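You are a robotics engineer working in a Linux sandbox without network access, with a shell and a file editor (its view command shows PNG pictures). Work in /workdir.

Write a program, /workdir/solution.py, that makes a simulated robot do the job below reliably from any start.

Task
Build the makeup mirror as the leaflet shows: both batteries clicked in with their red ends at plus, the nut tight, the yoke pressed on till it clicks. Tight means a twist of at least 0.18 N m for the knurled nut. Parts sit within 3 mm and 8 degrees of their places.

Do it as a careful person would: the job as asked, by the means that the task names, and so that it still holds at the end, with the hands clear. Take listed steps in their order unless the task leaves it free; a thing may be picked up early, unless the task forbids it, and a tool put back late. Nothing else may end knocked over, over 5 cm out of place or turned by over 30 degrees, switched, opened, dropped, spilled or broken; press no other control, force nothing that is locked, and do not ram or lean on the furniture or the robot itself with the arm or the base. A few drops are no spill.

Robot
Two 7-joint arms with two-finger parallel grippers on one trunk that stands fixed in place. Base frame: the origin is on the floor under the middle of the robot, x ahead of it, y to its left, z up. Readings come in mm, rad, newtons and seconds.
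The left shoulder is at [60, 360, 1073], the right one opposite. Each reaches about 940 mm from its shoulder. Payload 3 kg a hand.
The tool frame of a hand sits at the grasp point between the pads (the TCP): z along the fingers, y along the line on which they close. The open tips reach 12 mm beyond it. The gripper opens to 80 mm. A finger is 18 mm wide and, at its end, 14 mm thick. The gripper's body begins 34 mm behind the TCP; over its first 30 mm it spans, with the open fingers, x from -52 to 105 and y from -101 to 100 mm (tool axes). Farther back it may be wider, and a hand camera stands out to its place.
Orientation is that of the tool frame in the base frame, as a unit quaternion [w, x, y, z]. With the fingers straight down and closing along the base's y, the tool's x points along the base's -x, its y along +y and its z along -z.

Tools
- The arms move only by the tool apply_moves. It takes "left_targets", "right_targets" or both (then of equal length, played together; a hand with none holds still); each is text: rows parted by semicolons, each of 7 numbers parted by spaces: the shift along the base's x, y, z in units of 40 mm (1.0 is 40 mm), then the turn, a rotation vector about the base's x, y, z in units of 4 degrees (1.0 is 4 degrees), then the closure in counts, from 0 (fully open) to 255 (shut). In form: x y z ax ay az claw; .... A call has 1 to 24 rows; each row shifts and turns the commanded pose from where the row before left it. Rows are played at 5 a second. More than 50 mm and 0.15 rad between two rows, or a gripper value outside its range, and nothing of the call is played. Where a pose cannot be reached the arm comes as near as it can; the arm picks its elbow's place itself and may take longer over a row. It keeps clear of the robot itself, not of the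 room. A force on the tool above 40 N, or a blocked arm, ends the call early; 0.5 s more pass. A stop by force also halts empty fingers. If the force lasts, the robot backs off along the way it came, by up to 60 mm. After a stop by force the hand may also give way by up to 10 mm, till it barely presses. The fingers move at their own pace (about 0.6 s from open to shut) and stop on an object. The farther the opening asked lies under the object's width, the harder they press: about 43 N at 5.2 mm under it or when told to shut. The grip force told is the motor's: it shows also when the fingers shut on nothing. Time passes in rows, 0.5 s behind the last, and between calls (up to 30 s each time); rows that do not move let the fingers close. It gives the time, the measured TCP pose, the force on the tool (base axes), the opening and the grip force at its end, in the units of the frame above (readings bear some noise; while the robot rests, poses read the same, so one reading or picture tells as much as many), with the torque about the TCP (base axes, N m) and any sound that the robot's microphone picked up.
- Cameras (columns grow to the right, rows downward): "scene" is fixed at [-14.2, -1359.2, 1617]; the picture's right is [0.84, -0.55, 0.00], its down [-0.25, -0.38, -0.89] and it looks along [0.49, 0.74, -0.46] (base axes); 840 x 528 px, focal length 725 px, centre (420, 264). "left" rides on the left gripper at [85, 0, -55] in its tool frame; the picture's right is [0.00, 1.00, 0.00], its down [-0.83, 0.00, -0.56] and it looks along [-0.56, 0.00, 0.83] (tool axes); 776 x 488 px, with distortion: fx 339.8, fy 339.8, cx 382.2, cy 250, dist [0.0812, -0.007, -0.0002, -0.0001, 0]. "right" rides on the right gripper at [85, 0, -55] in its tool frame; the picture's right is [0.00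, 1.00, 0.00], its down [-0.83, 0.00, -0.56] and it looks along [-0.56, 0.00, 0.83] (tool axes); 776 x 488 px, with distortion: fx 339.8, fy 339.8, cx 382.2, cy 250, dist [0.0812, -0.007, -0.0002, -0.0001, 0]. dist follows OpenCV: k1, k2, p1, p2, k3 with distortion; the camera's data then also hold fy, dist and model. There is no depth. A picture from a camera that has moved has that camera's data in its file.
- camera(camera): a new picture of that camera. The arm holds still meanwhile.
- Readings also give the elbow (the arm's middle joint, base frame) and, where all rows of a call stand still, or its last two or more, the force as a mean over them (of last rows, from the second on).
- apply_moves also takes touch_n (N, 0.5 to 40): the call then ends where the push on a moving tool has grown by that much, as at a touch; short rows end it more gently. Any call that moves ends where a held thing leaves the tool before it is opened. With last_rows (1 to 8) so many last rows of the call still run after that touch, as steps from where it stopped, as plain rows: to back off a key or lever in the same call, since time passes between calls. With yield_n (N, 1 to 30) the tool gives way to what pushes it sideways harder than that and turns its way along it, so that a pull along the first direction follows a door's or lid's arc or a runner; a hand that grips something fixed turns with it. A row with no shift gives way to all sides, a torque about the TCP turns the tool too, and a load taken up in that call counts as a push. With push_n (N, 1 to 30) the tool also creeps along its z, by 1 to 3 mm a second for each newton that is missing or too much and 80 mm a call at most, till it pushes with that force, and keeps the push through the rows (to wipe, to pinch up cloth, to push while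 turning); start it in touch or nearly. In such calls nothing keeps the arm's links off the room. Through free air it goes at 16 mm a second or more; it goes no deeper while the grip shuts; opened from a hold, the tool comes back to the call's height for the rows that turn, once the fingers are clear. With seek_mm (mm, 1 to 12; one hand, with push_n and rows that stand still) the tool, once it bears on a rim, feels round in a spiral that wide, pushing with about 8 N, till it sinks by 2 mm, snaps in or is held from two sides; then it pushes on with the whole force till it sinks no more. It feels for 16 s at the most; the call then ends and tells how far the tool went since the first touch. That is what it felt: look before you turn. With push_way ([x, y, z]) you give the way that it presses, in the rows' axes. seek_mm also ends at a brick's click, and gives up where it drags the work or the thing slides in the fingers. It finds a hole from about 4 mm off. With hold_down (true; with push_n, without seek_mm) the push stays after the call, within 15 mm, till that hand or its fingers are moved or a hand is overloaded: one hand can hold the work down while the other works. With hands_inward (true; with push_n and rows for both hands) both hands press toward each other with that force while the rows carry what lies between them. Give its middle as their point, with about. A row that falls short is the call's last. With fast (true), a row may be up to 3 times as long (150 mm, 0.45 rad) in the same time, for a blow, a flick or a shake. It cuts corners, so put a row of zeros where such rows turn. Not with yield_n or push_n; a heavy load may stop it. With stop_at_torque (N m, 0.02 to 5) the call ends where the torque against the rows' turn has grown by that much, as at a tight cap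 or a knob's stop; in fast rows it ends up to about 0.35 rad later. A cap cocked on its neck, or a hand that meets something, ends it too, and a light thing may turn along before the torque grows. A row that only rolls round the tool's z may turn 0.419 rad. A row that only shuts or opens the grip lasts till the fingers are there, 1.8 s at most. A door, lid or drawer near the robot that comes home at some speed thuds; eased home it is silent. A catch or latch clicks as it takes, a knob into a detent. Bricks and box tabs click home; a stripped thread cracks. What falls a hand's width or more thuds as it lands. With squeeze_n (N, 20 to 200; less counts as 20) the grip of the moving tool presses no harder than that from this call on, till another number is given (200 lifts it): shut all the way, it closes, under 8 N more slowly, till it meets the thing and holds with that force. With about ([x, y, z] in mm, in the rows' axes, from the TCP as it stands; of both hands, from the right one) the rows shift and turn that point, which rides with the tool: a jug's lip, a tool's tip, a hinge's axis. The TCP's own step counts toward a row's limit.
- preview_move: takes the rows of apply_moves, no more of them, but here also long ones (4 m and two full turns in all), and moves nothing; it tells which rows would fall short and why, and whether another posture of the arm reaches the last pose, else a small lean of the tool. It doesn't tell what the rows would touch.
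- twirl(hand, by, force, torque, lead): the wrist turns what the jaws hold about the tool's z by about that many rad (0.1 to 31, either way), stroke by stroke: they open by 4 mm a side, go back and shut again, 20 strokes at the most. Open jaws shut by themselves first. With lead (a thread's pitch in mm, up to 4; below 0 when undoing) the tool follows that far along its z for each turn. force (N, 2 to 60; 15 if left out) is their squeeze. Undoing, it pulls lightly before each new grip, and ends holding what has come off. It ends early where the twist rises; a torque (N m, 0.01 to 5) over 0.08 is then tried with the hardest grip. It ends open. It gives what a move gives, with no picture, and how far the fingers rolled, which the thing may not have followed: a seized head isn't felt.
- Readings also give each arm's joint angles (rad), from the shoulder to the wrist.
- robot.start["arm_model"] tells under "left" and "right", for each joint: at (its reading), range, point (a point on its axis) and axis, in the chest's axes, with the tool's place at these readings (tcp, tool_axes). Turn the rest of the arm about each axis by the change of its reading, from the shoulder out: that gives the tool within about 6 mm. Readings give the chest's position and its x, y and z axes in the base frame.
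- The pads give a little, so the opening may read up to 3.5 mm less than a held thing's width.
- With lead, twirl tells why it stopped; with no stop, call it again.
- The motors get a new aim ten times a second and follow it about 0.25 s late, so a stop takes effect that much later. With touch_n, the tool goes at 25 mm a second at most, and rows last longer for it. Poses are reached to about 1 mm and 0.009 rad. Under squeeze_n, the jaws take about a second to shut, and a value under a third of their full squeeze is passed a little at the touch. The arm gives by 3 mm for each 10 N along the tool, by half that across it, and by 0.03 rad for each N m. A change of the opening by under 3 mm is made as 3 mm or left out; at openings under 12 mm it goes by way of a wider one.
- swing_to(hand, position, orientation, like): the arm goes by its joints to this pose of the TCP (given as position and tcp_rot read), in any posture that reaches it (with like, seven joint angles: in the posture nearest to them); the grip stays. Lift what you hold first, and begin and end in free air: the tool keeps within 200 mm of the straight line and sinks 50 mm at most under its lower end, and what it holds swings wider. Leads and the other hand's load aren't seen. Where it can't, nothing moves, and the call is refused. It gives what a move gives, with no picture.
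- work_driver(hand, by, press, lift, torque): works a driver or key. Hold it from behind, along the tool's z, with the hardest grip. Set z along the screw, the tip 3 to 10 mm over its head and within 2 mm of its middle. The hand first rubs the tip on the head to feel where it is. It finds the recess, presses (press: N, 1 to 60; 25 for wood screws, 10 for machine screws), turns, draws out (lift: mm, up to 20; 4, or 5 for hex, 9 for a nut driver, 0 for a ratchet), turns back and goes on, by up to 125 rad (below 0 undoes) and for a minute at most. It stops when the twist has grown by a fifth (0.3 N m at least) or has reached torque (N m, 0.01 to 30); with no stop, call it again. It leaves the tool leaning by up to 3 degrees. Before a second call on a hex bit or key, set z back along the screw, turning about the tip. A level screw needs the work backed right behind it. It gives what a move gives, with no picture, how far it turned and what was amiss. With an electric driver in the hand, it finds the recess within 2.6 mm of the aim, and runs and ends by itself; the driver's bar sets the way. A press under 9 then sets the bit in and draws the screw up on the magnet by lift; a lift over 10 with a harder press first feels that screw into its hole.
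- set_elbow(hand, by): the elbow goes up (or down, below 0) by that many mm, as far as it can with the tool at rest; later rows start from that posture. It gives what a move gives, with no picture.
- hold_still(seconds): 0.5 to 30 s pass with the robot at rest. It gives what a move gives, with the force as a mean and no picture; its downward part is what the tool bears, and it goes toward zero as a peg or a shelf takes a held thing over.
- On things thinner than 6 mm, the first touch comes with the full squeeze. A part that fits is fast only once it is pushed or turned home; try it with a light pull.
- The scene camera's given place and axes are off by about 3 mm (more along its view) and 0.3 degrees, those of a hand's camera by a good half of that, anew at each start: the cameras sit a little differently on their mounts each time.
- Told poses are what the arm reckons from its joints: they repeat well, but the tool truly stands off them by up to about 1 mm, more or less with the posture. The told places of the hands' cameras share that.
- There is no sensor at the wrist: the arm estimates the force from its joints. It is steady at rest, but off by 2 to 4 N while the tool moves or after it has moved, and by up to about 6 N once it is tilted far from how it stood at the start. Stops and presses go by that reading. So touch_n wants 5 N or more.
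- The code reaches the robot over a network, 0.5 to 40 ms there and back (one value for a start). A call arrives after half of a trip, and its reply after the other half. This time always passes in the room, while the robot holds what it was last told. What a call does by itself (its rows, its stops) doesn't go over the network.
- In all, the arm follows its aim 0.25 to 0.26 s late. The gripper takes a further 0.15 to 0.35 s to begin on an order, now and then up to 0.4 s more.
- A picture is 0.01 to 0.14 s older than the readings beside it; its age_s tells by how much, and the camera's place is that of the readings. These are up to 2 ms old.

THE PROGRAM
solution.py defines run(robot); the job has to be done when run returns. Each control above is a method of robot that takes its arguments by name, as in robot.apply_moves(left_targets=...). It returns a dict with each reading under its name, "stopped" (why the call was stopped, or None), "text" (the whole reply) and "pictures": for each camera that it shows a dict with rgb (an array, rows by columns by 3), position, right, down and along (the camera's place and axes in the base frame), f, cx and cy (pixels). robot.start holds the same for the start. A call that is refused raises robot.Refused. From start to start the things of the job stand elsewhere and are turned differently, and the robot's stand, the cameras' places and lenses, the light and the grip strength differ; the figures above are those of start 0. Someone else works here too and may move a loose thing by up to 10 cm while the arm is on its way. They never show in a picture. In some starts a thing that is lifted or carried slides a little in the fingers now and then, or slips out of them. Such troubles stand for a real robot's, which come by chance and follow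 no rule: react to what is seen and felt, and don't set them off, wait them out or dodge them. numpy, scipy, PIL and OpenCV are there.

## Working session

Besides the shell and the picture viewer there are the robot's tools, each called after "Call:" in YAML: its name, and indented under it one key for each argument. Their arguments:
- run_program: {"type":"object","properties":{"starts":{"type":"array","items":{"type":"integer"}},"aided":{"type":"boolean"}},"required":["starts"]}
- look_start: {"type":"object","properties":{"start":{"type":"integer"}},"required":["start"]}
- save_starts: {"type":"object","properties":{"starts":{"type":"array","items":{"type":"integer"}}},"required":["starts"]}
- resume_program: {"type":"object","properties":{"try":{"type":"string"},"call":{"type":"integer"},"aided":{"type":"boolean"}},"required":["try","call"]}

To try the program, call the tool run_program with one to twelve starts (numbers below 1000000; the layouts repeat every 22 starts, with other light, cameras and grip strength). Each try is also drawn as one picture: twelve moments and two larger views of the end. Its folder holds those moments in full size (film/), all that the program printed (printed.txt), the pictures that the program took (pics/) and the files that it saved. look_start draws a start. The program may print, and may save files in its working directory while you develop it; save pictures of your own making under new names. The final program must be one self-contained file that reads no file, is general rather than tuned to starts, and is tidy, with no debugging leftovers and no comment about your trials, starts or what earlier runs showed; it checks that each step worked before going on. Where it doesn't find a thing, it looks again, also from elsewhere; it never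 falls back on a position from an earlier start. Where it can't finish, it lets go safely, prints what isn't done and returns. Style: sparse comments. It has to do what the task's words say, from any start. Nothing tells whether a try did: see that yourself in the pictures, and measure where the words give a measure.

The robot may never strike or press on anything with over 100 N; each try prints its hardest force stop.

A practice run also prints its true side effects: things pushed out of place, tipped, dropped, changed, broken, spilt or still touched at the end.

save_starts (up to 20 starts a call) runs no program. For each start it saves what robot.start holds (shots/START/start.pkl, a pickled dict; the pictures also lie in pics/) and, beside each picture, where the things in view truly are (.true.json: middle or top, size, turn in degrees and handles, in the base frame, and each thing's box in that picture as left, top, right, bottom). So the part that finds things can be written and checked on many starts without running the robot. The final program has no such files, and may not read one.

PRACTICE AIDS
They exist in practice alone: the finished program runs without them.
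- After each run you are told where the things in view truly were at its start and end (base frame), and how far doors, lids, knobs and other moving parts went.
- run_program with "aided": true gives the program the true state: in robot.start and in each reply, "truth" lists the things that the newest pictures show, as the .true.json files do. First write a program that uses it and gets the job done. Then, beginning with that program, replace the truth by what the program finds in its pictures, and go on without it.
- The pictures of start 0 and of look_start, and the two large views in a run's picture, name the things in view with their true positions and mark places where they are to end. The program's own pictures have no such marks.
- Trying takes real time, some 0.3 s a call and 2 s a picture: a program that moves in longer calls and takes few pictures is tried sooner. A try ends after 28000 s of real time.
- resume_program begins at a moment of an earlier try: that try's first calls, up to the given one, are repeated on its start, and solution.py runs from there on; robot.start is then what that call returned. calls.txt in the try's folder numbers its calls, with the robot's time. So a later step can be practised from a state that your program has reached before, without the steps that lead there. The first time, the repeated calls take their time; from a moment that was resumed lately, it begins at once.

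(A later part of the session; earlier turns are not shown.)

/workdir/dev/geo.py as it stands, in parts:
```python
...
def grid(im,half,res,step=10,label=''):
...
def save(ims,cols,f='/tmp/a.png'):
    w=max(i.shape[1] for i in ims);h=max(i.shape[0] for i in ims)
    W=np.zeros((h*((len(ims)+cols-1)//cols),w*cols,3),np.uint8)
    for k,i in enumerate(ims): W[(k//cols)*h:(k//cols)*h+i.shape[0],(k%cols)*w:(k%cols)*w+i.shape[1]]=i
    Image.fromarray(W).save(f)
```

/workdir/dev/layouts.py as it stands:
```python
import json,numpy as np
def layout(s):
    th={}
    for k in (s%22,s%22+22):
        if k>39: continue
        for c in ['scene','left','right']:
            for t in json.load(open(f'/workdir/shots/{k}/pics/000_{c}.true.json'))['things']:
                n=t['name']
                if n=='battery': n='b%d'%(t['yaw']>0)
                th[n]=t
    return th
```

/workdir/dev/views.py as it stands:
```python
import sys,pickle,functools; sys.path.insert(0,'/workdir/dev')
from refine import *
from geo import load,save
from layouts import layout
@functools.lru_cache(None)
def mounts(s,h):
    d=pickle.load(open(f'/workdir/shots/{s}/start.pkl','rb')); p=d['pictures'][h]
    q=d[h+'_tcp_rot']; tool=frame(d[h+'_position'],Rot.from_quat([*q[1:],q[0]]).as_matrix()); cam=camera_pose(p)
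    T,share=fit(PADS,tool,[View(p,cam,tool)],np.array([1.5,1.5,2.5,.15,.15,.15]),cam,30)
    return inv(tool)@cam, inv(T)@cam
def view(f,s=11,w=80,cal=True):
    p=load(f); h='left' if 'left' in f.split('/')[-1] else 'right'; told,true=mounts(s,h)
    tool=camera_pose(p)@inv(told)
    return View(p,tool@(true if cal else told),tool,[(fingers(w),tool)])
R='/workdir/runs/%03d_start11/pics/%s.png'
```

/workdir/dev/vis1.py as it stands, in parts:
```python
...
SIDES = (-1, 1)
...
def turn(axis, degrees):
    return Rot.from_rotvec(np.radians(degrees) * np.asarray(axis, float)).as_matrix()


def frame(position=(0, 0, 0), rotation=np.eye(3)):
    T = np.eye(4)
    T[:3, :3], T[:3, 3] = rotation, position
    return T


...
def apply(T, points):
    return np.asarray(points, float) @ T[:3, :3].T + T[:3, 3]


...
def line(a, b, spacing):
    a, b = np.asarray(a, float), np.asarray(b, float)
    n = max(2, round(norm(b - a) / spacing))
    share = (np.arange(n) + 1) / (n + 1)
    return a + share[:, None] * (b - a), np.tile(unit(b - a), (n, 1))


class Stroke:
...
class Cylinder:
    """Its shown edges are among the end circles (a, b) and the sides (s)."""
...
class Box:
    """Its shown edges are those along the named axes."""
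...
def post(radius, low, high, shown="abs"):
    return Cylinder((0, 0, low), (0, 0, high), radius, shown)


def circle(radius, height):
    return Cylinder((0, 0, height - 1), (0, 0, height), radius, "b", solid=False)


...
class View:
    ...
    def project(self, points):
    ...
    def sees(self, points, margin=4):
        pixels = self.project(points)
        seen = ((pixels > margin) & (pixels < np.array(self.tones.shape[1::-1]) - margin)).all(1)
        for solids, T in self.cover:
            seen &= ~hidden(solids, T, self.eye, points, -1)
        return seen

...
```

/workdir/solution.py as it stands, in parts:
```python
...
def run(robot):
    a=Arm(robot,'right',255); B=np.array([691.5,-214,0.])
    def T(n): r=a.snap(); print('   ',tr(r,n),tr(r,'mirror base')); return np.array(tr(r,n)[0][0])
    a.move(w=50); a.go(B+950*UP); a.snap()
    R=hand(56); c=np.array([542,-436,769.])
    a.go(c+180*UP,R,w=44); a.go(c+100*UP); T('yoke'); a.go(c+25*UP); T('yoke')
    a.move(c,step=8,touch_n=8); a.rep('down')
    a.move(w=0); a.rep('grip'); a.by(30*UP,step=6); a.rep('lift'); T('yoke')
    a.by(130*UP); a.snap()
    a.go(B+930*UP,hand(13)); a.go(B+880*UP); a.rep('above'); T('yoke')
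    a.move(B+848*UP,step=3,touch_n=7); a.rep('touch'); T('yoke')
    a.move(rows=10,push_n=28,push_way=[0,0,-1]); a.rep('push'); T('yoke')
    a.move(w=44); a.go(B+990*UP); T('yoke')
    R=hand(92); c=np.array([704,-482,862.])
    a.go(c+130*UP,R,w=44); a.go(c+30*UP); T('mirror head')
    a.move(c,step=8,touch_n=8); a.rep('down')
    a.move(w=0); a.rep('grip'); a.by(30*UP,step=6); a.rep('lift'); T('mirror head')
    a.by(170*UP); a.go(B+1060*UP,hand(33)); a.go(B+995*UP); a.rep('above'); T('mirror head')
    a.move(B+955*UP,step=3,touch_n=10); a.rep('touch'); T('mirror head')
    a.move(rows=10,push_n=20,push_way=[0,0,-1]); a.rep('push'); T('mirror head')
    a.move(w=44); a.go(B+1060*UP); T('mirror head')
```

View /tmp/a.png

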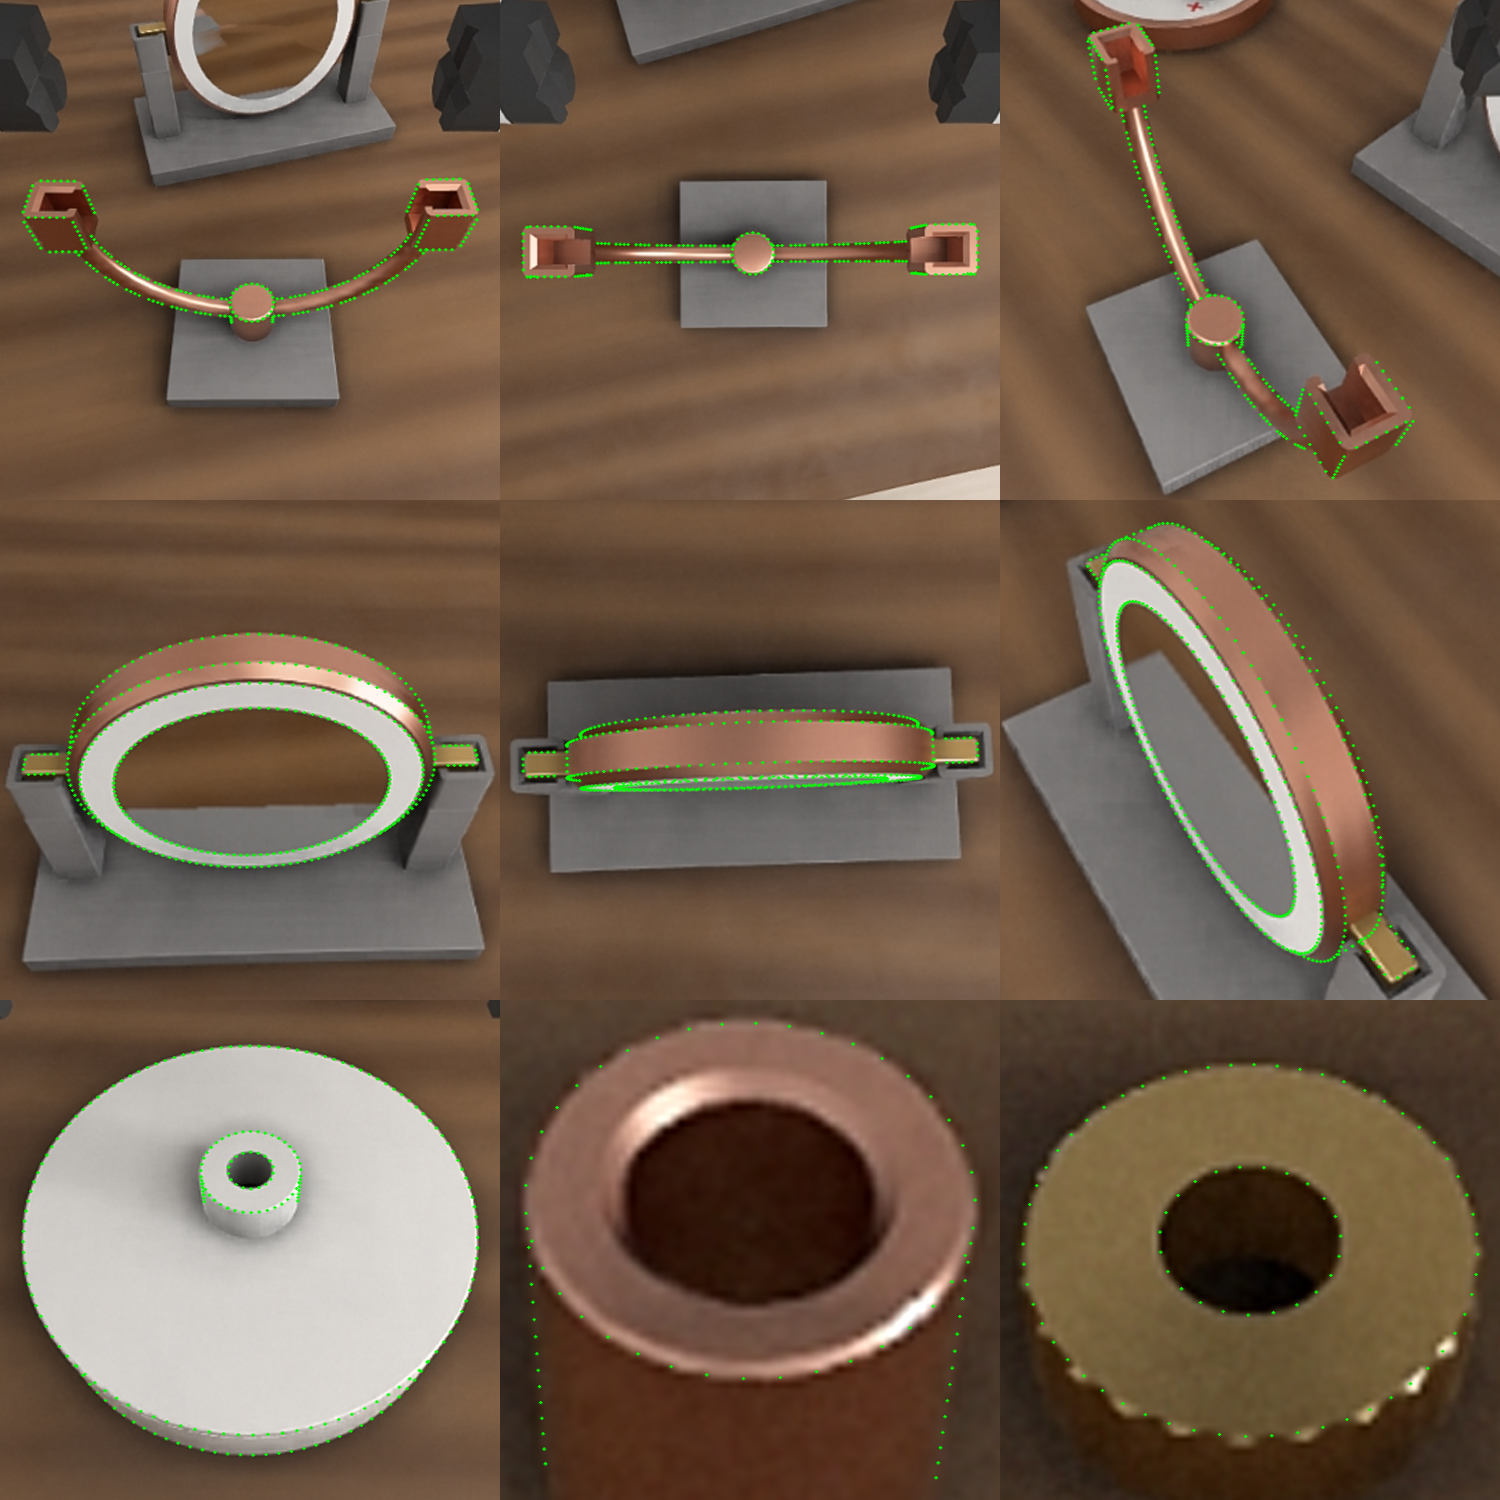

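```bash
cd /workdir; cat >> dev/vis1.py <<'E'


def yoke_arc(degrees):
    return 66.3 * math.sin(math.radians(degrees)), 0, 76.5 - 62.7 * math.cos(math.radians(degrees))


def across(radius, half, shown="abs", solid=True):
    return Cylinder((0, -half, 0), (0, half, 0), radius, shown, solid)


SLOT = 27.0
ROD = [post(5.4, 16, 76, "s"), post(5.9, 76, 92, "s"), post(5, 92, 94, "")]
BLADE = [Box((-4.35, 4.35), (-2.35, 2.35), (94, 108))]
HOLDERS = [solid for y in (-SLOT, SLOT) for s in SIDES for solid in (
    Box((26 * s, 29.5 * s), (y - 9, y + 9), (16, 30.7), "y"),
    Box((17 * s, 23 * s), (y + 7.5, y + 10.4), (16, 27.2), "x"),
    Box((17 * s, 23 * s), (y - 7.5, y - 10.4), (16, 27.2), "x"),
    Stroke((34, y + 0.8 * s, 16), (43.5, y + 0.8 * s, 16)),
    Stroke((38.7 + 0.8 * s, y - 4.8, 16), (38.7 + 0.8 * s, y + 4.8, 16)))]
BASE = [post(64.8, 0, 15.7, "b"), circle(57.7, 16)] + HOLDERS + ROD + BLADE
BATTERY = [Cylinder((-24.5, 0, 0), (11.5, 0, 0), 7), Cylinder((11.5, 0, 0), (24, 0, 0), 7, "bs")]
COVER = [post(64.8, 0, 24, "ab"), post(13.7, 24, 38.8, "bs"), circle(6.2, 38.8)]
COLUMN = [post(10.85, 0, 24.6, "bs"), circle(6.6, 24.6)]
NUT = [post(15.55, 0, 11.9, "b"), circle(6.2, 11.9)]
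YOKE = [post(10.4, 0, 20.3, "bs")] + [solid for s in SIDES for solid in (
    Box((60 * s, 76 * s), (-8.45, 8.45), (71.5, 90.8), "xz"), Stroke((76 * s, -8, 90.8), (76 * s, 8, 90.8)),
    *[Cylinder(yoke_arc(s * a), yoke_arc(s * (a + 10)), 4.05, "s") for a in range(5, 80, 10)])]
HEAD = [across(57.8, 5), across(53.75, 8.2, "ab"), across(43.6, 8.2, "ab", solid=False)] + [
    Stroke((s * x0, y0, 7.3), (s * x1, y1, 7.3)) for s in SIDES
    for x0, y0, x1, y1 in ((60, 3.8, 71.6, 3.8), (60, -3.8, 71.6, -3.8), (71.6, -3.8, 71.6, 3.8))]
E
cat > /tmp/f5.py <<'E'
import sys; sys.path.insert(0,'/workdir/dev')
from views import *
import matplotlib; matplotlib.use('Agg'); import matplotlib.pyplot as plt
def ring(r,z,n=12): a=np.arange(n)*2*np.pi/n; return np.c_[r*np.cos(a),r*np.sin(a),np.full(n,z)]
def at(t,dz=0): return frame((*t['centre'][:2],t['foot_top_z'][0]+dz),turn(Z,t['yaw']))
D={}
gx,gy=np.meshgrid(np.arange(500,880,10.),np.arange(-600,340,10.)); TP=np.c_[gx.ravel(),gy.ravel(),np.full(gx.size,740.)]
tabs=[]
for s in range(40):
  L=layout(s)
  for h in('left','right'):
    v=view(f'/workdir/shots/{s}/pics/000_{h}.png',s); im=cv2.GaussianBlur(v.picture['rgb'].astype(np.float32),(0,0),.7)
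    def samp(P):
        k=v.sees(P); 
        if not k.any(): return np.zeros((0,3))
        return cv2.remap(im,np.float32(v.project(P[k]))[None],None,cv2.INTER_LINEAR)[0]
    t=samp(TP); tab=np.median(t,0); tabs.append(tab)
    def add(n,c): D.setdefault(n,[]).append(np.log((c+4)/(tab+4)))
    add('table',t[::20])
    add('white',samp(apply(at(L['battery cover']),ring(45,24))))
    add('basewhite',samp(apply(at(L['mirror base']),ring(52,16))))
    add('basering',samp(apply(at(L['mirror base']),ring(61.5,16))))
    add('nut',samp(apply(at(L['knurled nut']),ring(11,12))))
    add('coltop',samp(apply(at(L['column']),ring(9,25))))
    add('colside',samp(apply(at(L['column']),ring(3,3,4))))
    add('yoke',samp(apply(at(L['yoke']),[yoke_arc(a) for a in range(-80,81,10)])))
    add('yokepocket',samp(apply(at(L['yoke']),[(s*x,y,90) for s in SIDES for x,y in((74.5,0),(66,7),(66,-7))])))
    add('headrim',samp(apply(at(L['mirror head'],58),[(58*np.sin(a),0,58*np.cos(a)) for a in np.arange(-.8,.81,.2)])))
    for b in('b0','b1'):
        add('blue',samp(apply(at(L[b],8),[(x,0,0) for x in(-18,-10,0,5)]))); add('red',samp(apply(at(L[b],8),[(x,0,0) for x in(16,20)])))
    add('rest',samp(apply(at(L['yoke rest']),[(x,y,12) for x in(-30,30) for y in(-30,30)])))
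print(np.percentile(tabs,[0,10,50,90,100],axis=0))
f,ax=plt.subplots(1,2,figsize=(16,8))
for n,c in D.items():
    c=np.concatenate(c); u=c[:,0]-c[:,1]; w=c[:,1]-c[:,2]; l=c[:,1]
    print('%-10s'%n,'u',np.percentile(u,[5,50,95]),'v',np.percentile(w,[5,50,95]),'l',np.percentile(l,[5,50,95]))
    col={'table':'k','white':'0.7','basewhite':'0.8','basering':'orange','nut':'y','coltop':'m','colside':'purple','yoke':'brown','yokepocket':'pink','headrim':'g','blue':'b','red':'r','rest':'c'}[n]
    ax[0].plot(u,w,'.',ms=3,label=n,color=col); ax[1].plot(u,l,'.',ms=3,color=col)
ax[0].legend(); ax[0].grid(); ax[1].grid(); plt.tight_layout(); plt.savefig('/tmp/a.png',dpi=85)
E
python3 /tmp/f5.py
```

```text
Traceback (most recent call last):
  File "/tmp/f5.py", line 3, in <module>
    import matplotlib; matplotlib.use('Agg'); import matplotlib.pyplot as plt
    ^^^^^^^^^^^^^^^^^
ModuleNotFoundError: No module named 'matplotlib'
```

View /tmp/a.png

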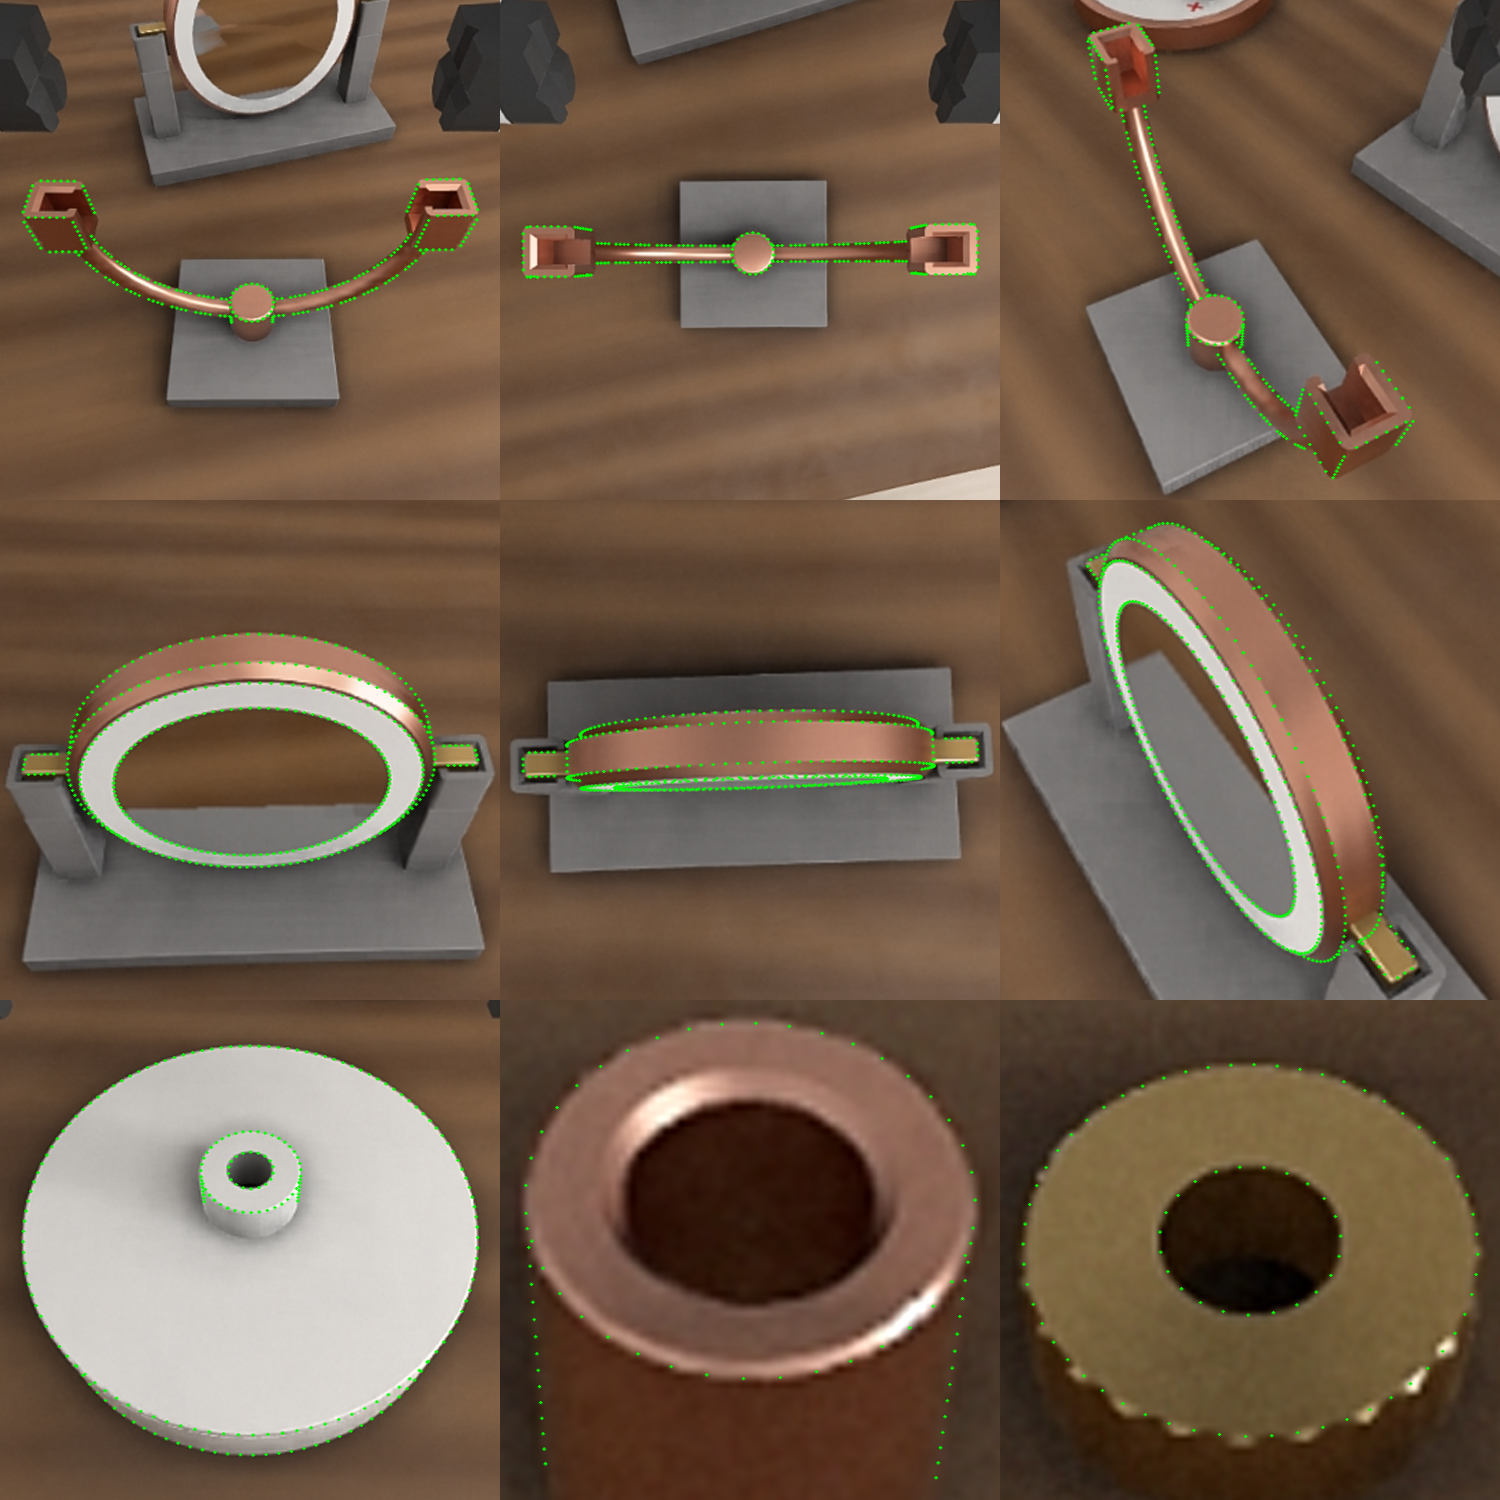

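```bash
cd /workdir; python3 - <<'E'
s=open('/tmp/f5.py').read()
s=s.replace("import matplotlib; matplotlib.use('Agg'); import matplotlib.pyplot as plt\n","")
s=s[:s.index("f,ax=plt")]+'''
im=np.full((600,1300,3),255,np.uint8)
for g in np.arange(-1.5,1.6,.5):
    for o in(0,650):
        cv2.line(im,(int(o+325+g*300),0),(int(o+325+g*300),600),(220,220,220)) if abs(g)<1.1 else 0
    cv2.line(im,(0,int(250-g*230)),(650,int(250-g*230)),(220,220,220)); cv2.line(im,(650,int(350-g*200)),(1300,int(350-g*200)),(220,220,220))
for k,(n,c) in enumerate(D.items()):
    c=np.concatenate(c); u=c[:,0]-c[:,1]; w=c[:,1]-c[:,2]; l=c[:,1]
    print('%-10s'%n,'u',np.percentile(u,[5,50,95]),'v',np.percentile(w,[5,50,95]),'l',np.percentile(l,[5,50,95]))
    col={'table':(0,0,0),'white':(170,170,170),'basewhite':(200,200,200),'basering':(255,150,0),'nut':(200,200,0),'coltop':(255,0,255),'colside':(120,0,160),'yoke':(140,70,20),'yokepocket':(255,170,190),'headrim':(0,170,0),'blue':(0,0,255),'red':(255,0,0),'rest':(0,200,200)}[n]
    cv2.putText(im,n,(5,15+15*k),0,.45,col)
    for a,b,e in list(zip(u,w,l))[::max(1,len(u)//500)]:
        cv2.circle(im,(int(325+a*300),int(250-b*230)),1,col,-1); cv2.circle(im,(int(975+a*300),int(350-e*200)),1,col,-1)
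save([im],1)
'''
open('/tmp/f5.py','w').write(s)
E
python3 /tmp/f5.py
```

```text
[[ 84.53  60.76  42.28]
 [ 95.96  69.29  46.72]
 [115.87  82.92  58.84]
 [132.85  96.19  67.95]
 [159.53 114.73  83.75]]
table      u [-0.27  0.01  0.04] v [-0.3  -0.    0.04] l [-0.27  0.    0.78]
white      u [-0.3  -0.28 -0.26] v [-0.32 -0.29 -0.27] l [0.79 0.89 0.96]
basewhite  u [-0.28 -0.26 -0.2 ] v [-0.31 -0.29 -0.26] l [0.51 0.75 0.86]
basering   u [-0.1   0.04  0.07] v [-0.21 -0.12 -0.06] l [-0.05  0.21  0.44]
nut        u [-0.1  -0.07 -0.05] v [0.1  0.16 0.2 ] l [0.36 0.46 0.63]
coltop     u [-0.01  0.03  0.09] v [-0.16 -0.12 -0.02] l [-0.11  0.28  0.47]
colside    u [0.03 0.35 0.43] v [-0.14  0.2   0.41] l [-0.83 -0.6   0.31]
yoke       u [-0.12  0.05  0.34] v [-0.23 -0.12  0.2 ] l [-0.52  0.3   0.73]
yokepocket u [-0.07  0.04  0.15] v [-0.19 -0.12 -0.07] l [0.   0.33 0.56]
headrim    u [-0.03  0.04  0.07] v [-0.15 -0.11 -0.04] l [0.12 0.34 0.51]
blue       u [-0.61 -0.55 -0.29] v [-0.92 -0.87 -0.74] l [-0.23 -0.1   0.16]
red        u [-0.08  0.71  0.97] v [-0.87 -0.31 -0.25] l [-0.56 -0.33 -0.05]
rest       u [-0.26 -0.25 -0.05] v [-0.3  -0.29 -0.17] l [0.22 0.37 0.46]
```

View /tmp/a.png

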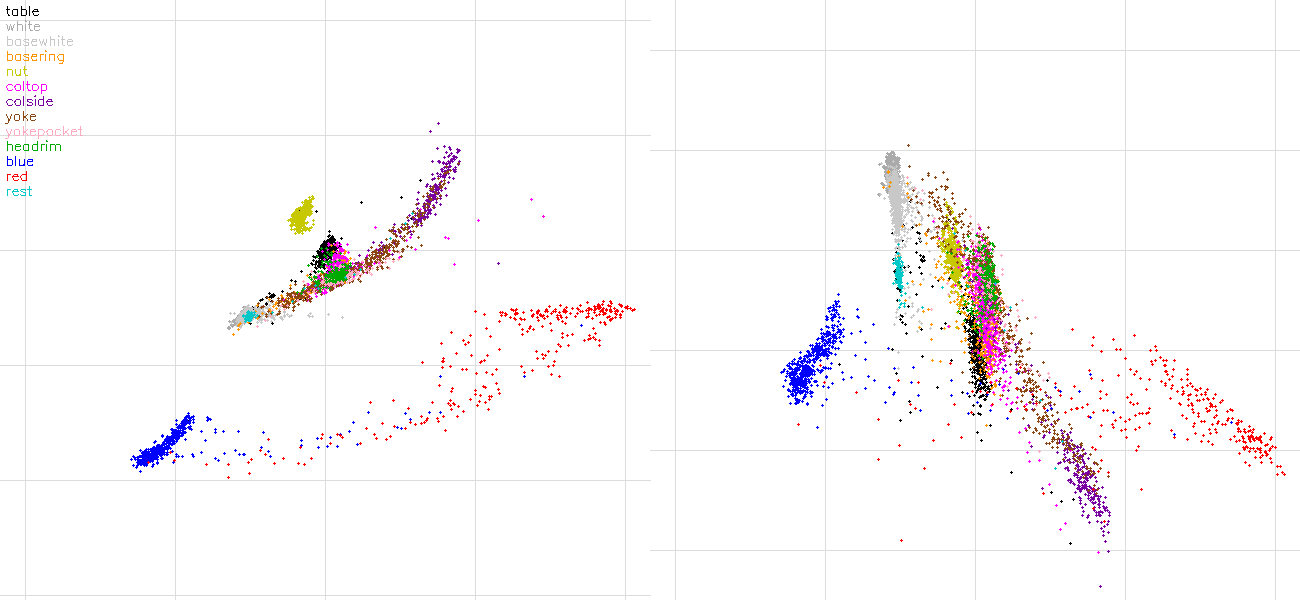

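```bash
cd /workdir; cat > /tmp/f6.py <<'E'
import sys; sys.path.insert(0,'/workdir/dev')
from views import *
import geo
ims=[]
res=4
xs=np.arange(1300,300,-res); ys=np.arange(700,-900,-res)
P=np.stack([*np.meshgrid(xs,ys,indexing='ij'),np.full((len(xs),len(ys)),740.)],-1).reshape(-1,3)
for s in range(22):
    acc=np.zeros((len(P),3)); n=np.zeros(len(P))
    for k in (s,s+22):
      if k>39: continue
      for h in('left','right'):
        v=view(f'/workdir/shots/{k}/pics/000_{h}.png',k); m=v.sees(P)
        c=cv2.remap(v.picture['rgb'],np.float32(v.project(P)).reshape(len(xs),len(ys),2),None,cv2.INTER_LINEAR).reshape(-1,3)
        w=m/norm(P-v.eye,axis=1)**8; acc+=c*w[:,None]; n+=w
    im=(acc/np.maximum(n,1e-40)[:,None]).reshape(len(xs),len(ys),3).astype(np.uint8).copy()
    for x in(400,600,800,1000,1200): cv2.line(im,(0,(1300-x)//res),(12,(1300-x)//res),(0,255,255)); cv2.putText(im,str(x),(12,(1300-x)//res),0,.3,(0,255,255))
    for y in(600,400,200,0,-400,-800): cv2.line(im,((700-y)//res,0),((700-y)//res,250 if y==400 else 10),(0,255,255)); cv2.putText(im,str(y),((700-y)//res,18),0,.3,(0,255,255))
    cv2.putText(im,str(s),(360,240),0,.7,(255,255,0),2); ims.append(im)
save(ims,4)
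for s in range(22):
    L=layout(s)
    if 'mirror leaflet' in L: print(s,L['mirror leaflet'])
print(layout(11)['mirror rest'],layout(11)['yoke rest'],layout(11)['battery rest'])
E
python3 /tmp/f6.py
```

```text
4 {'name': 'mirror leaflet', 'centre': [987.0, 81.0, 873.0], 'size': [420.0, 193.0, 265.0], 'yaw': -92.0, 'tilt': 0, 'foot_top_z': [740.0, 1005.0], 'box': [446, 336, 799, 520]}
7 {'name': 'mirror leaflet', 'centre': [967.0, 179.0, 873.0], 'size': [420.0, 193.0, 265.0], 'yaw': -100.0, 'tilt': 0, 'foot_top_z': [740.0, 1005.0], 'box': [487, 306, 814, 521]}
11 {'name': 'mirror leaflet', 'centre': [918.0, 128.0, 873.0], 'size': [420.0, 193.0, 265.0], 'yaw': -95.0, 'tilt': 0, 'foot_top_z': [740.0, 1005.0], 'box': [446, 247, 814, 521]}
14 {'name': 'mirror leaflet', 'centre': [931.0, 174.0, 873.0], 'size': [420.0, 193.0, 265.0], 'yaw': -104.0, 'tilt': 0, 'foot_top_z': [740.0, 1005.0], 'box': [552, 273, 814, 521]}
15 {'name': 'mirror leaflet', 'centre': [972.0, -47.0, 873.0], 'size': [420.0, 193.0, 265.0], 'yaw': -74.0, 'tilt': 0, 'foot_top_z': [740.0, 1005.0], 'box': [331, 232, 785, 519]}
{'name': 'mirror rest', 'centre': [704.0, -482.0, 779.0], 'size': [170.0, 80.0, 79.0], 'yaw': -88.0, 'tilt': 0, 'foot_top_z': [740.0, 819.0], 'box': [-32, 125, 214, 209]} {'name': 'yoke rest', 'centre': [542.0, -436.0, 752.0], 'size': [80.0, 80.0, 25.0], 'yaw': -104.0, 'tilt': 0, 'foot_top_z': [740.0, 765.0], 'box': [25, -16, 152, 54]} {'name': 'battery rest', 'centre': [607.0, 106.0, 746.0], 'size': [90.0, 80.0, 13.0], 'yaw': -106.0, 'tilt': 0, 'foot_top_z': [740.0, 753.0], 'box': [630, -7, 803, 128]}
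```

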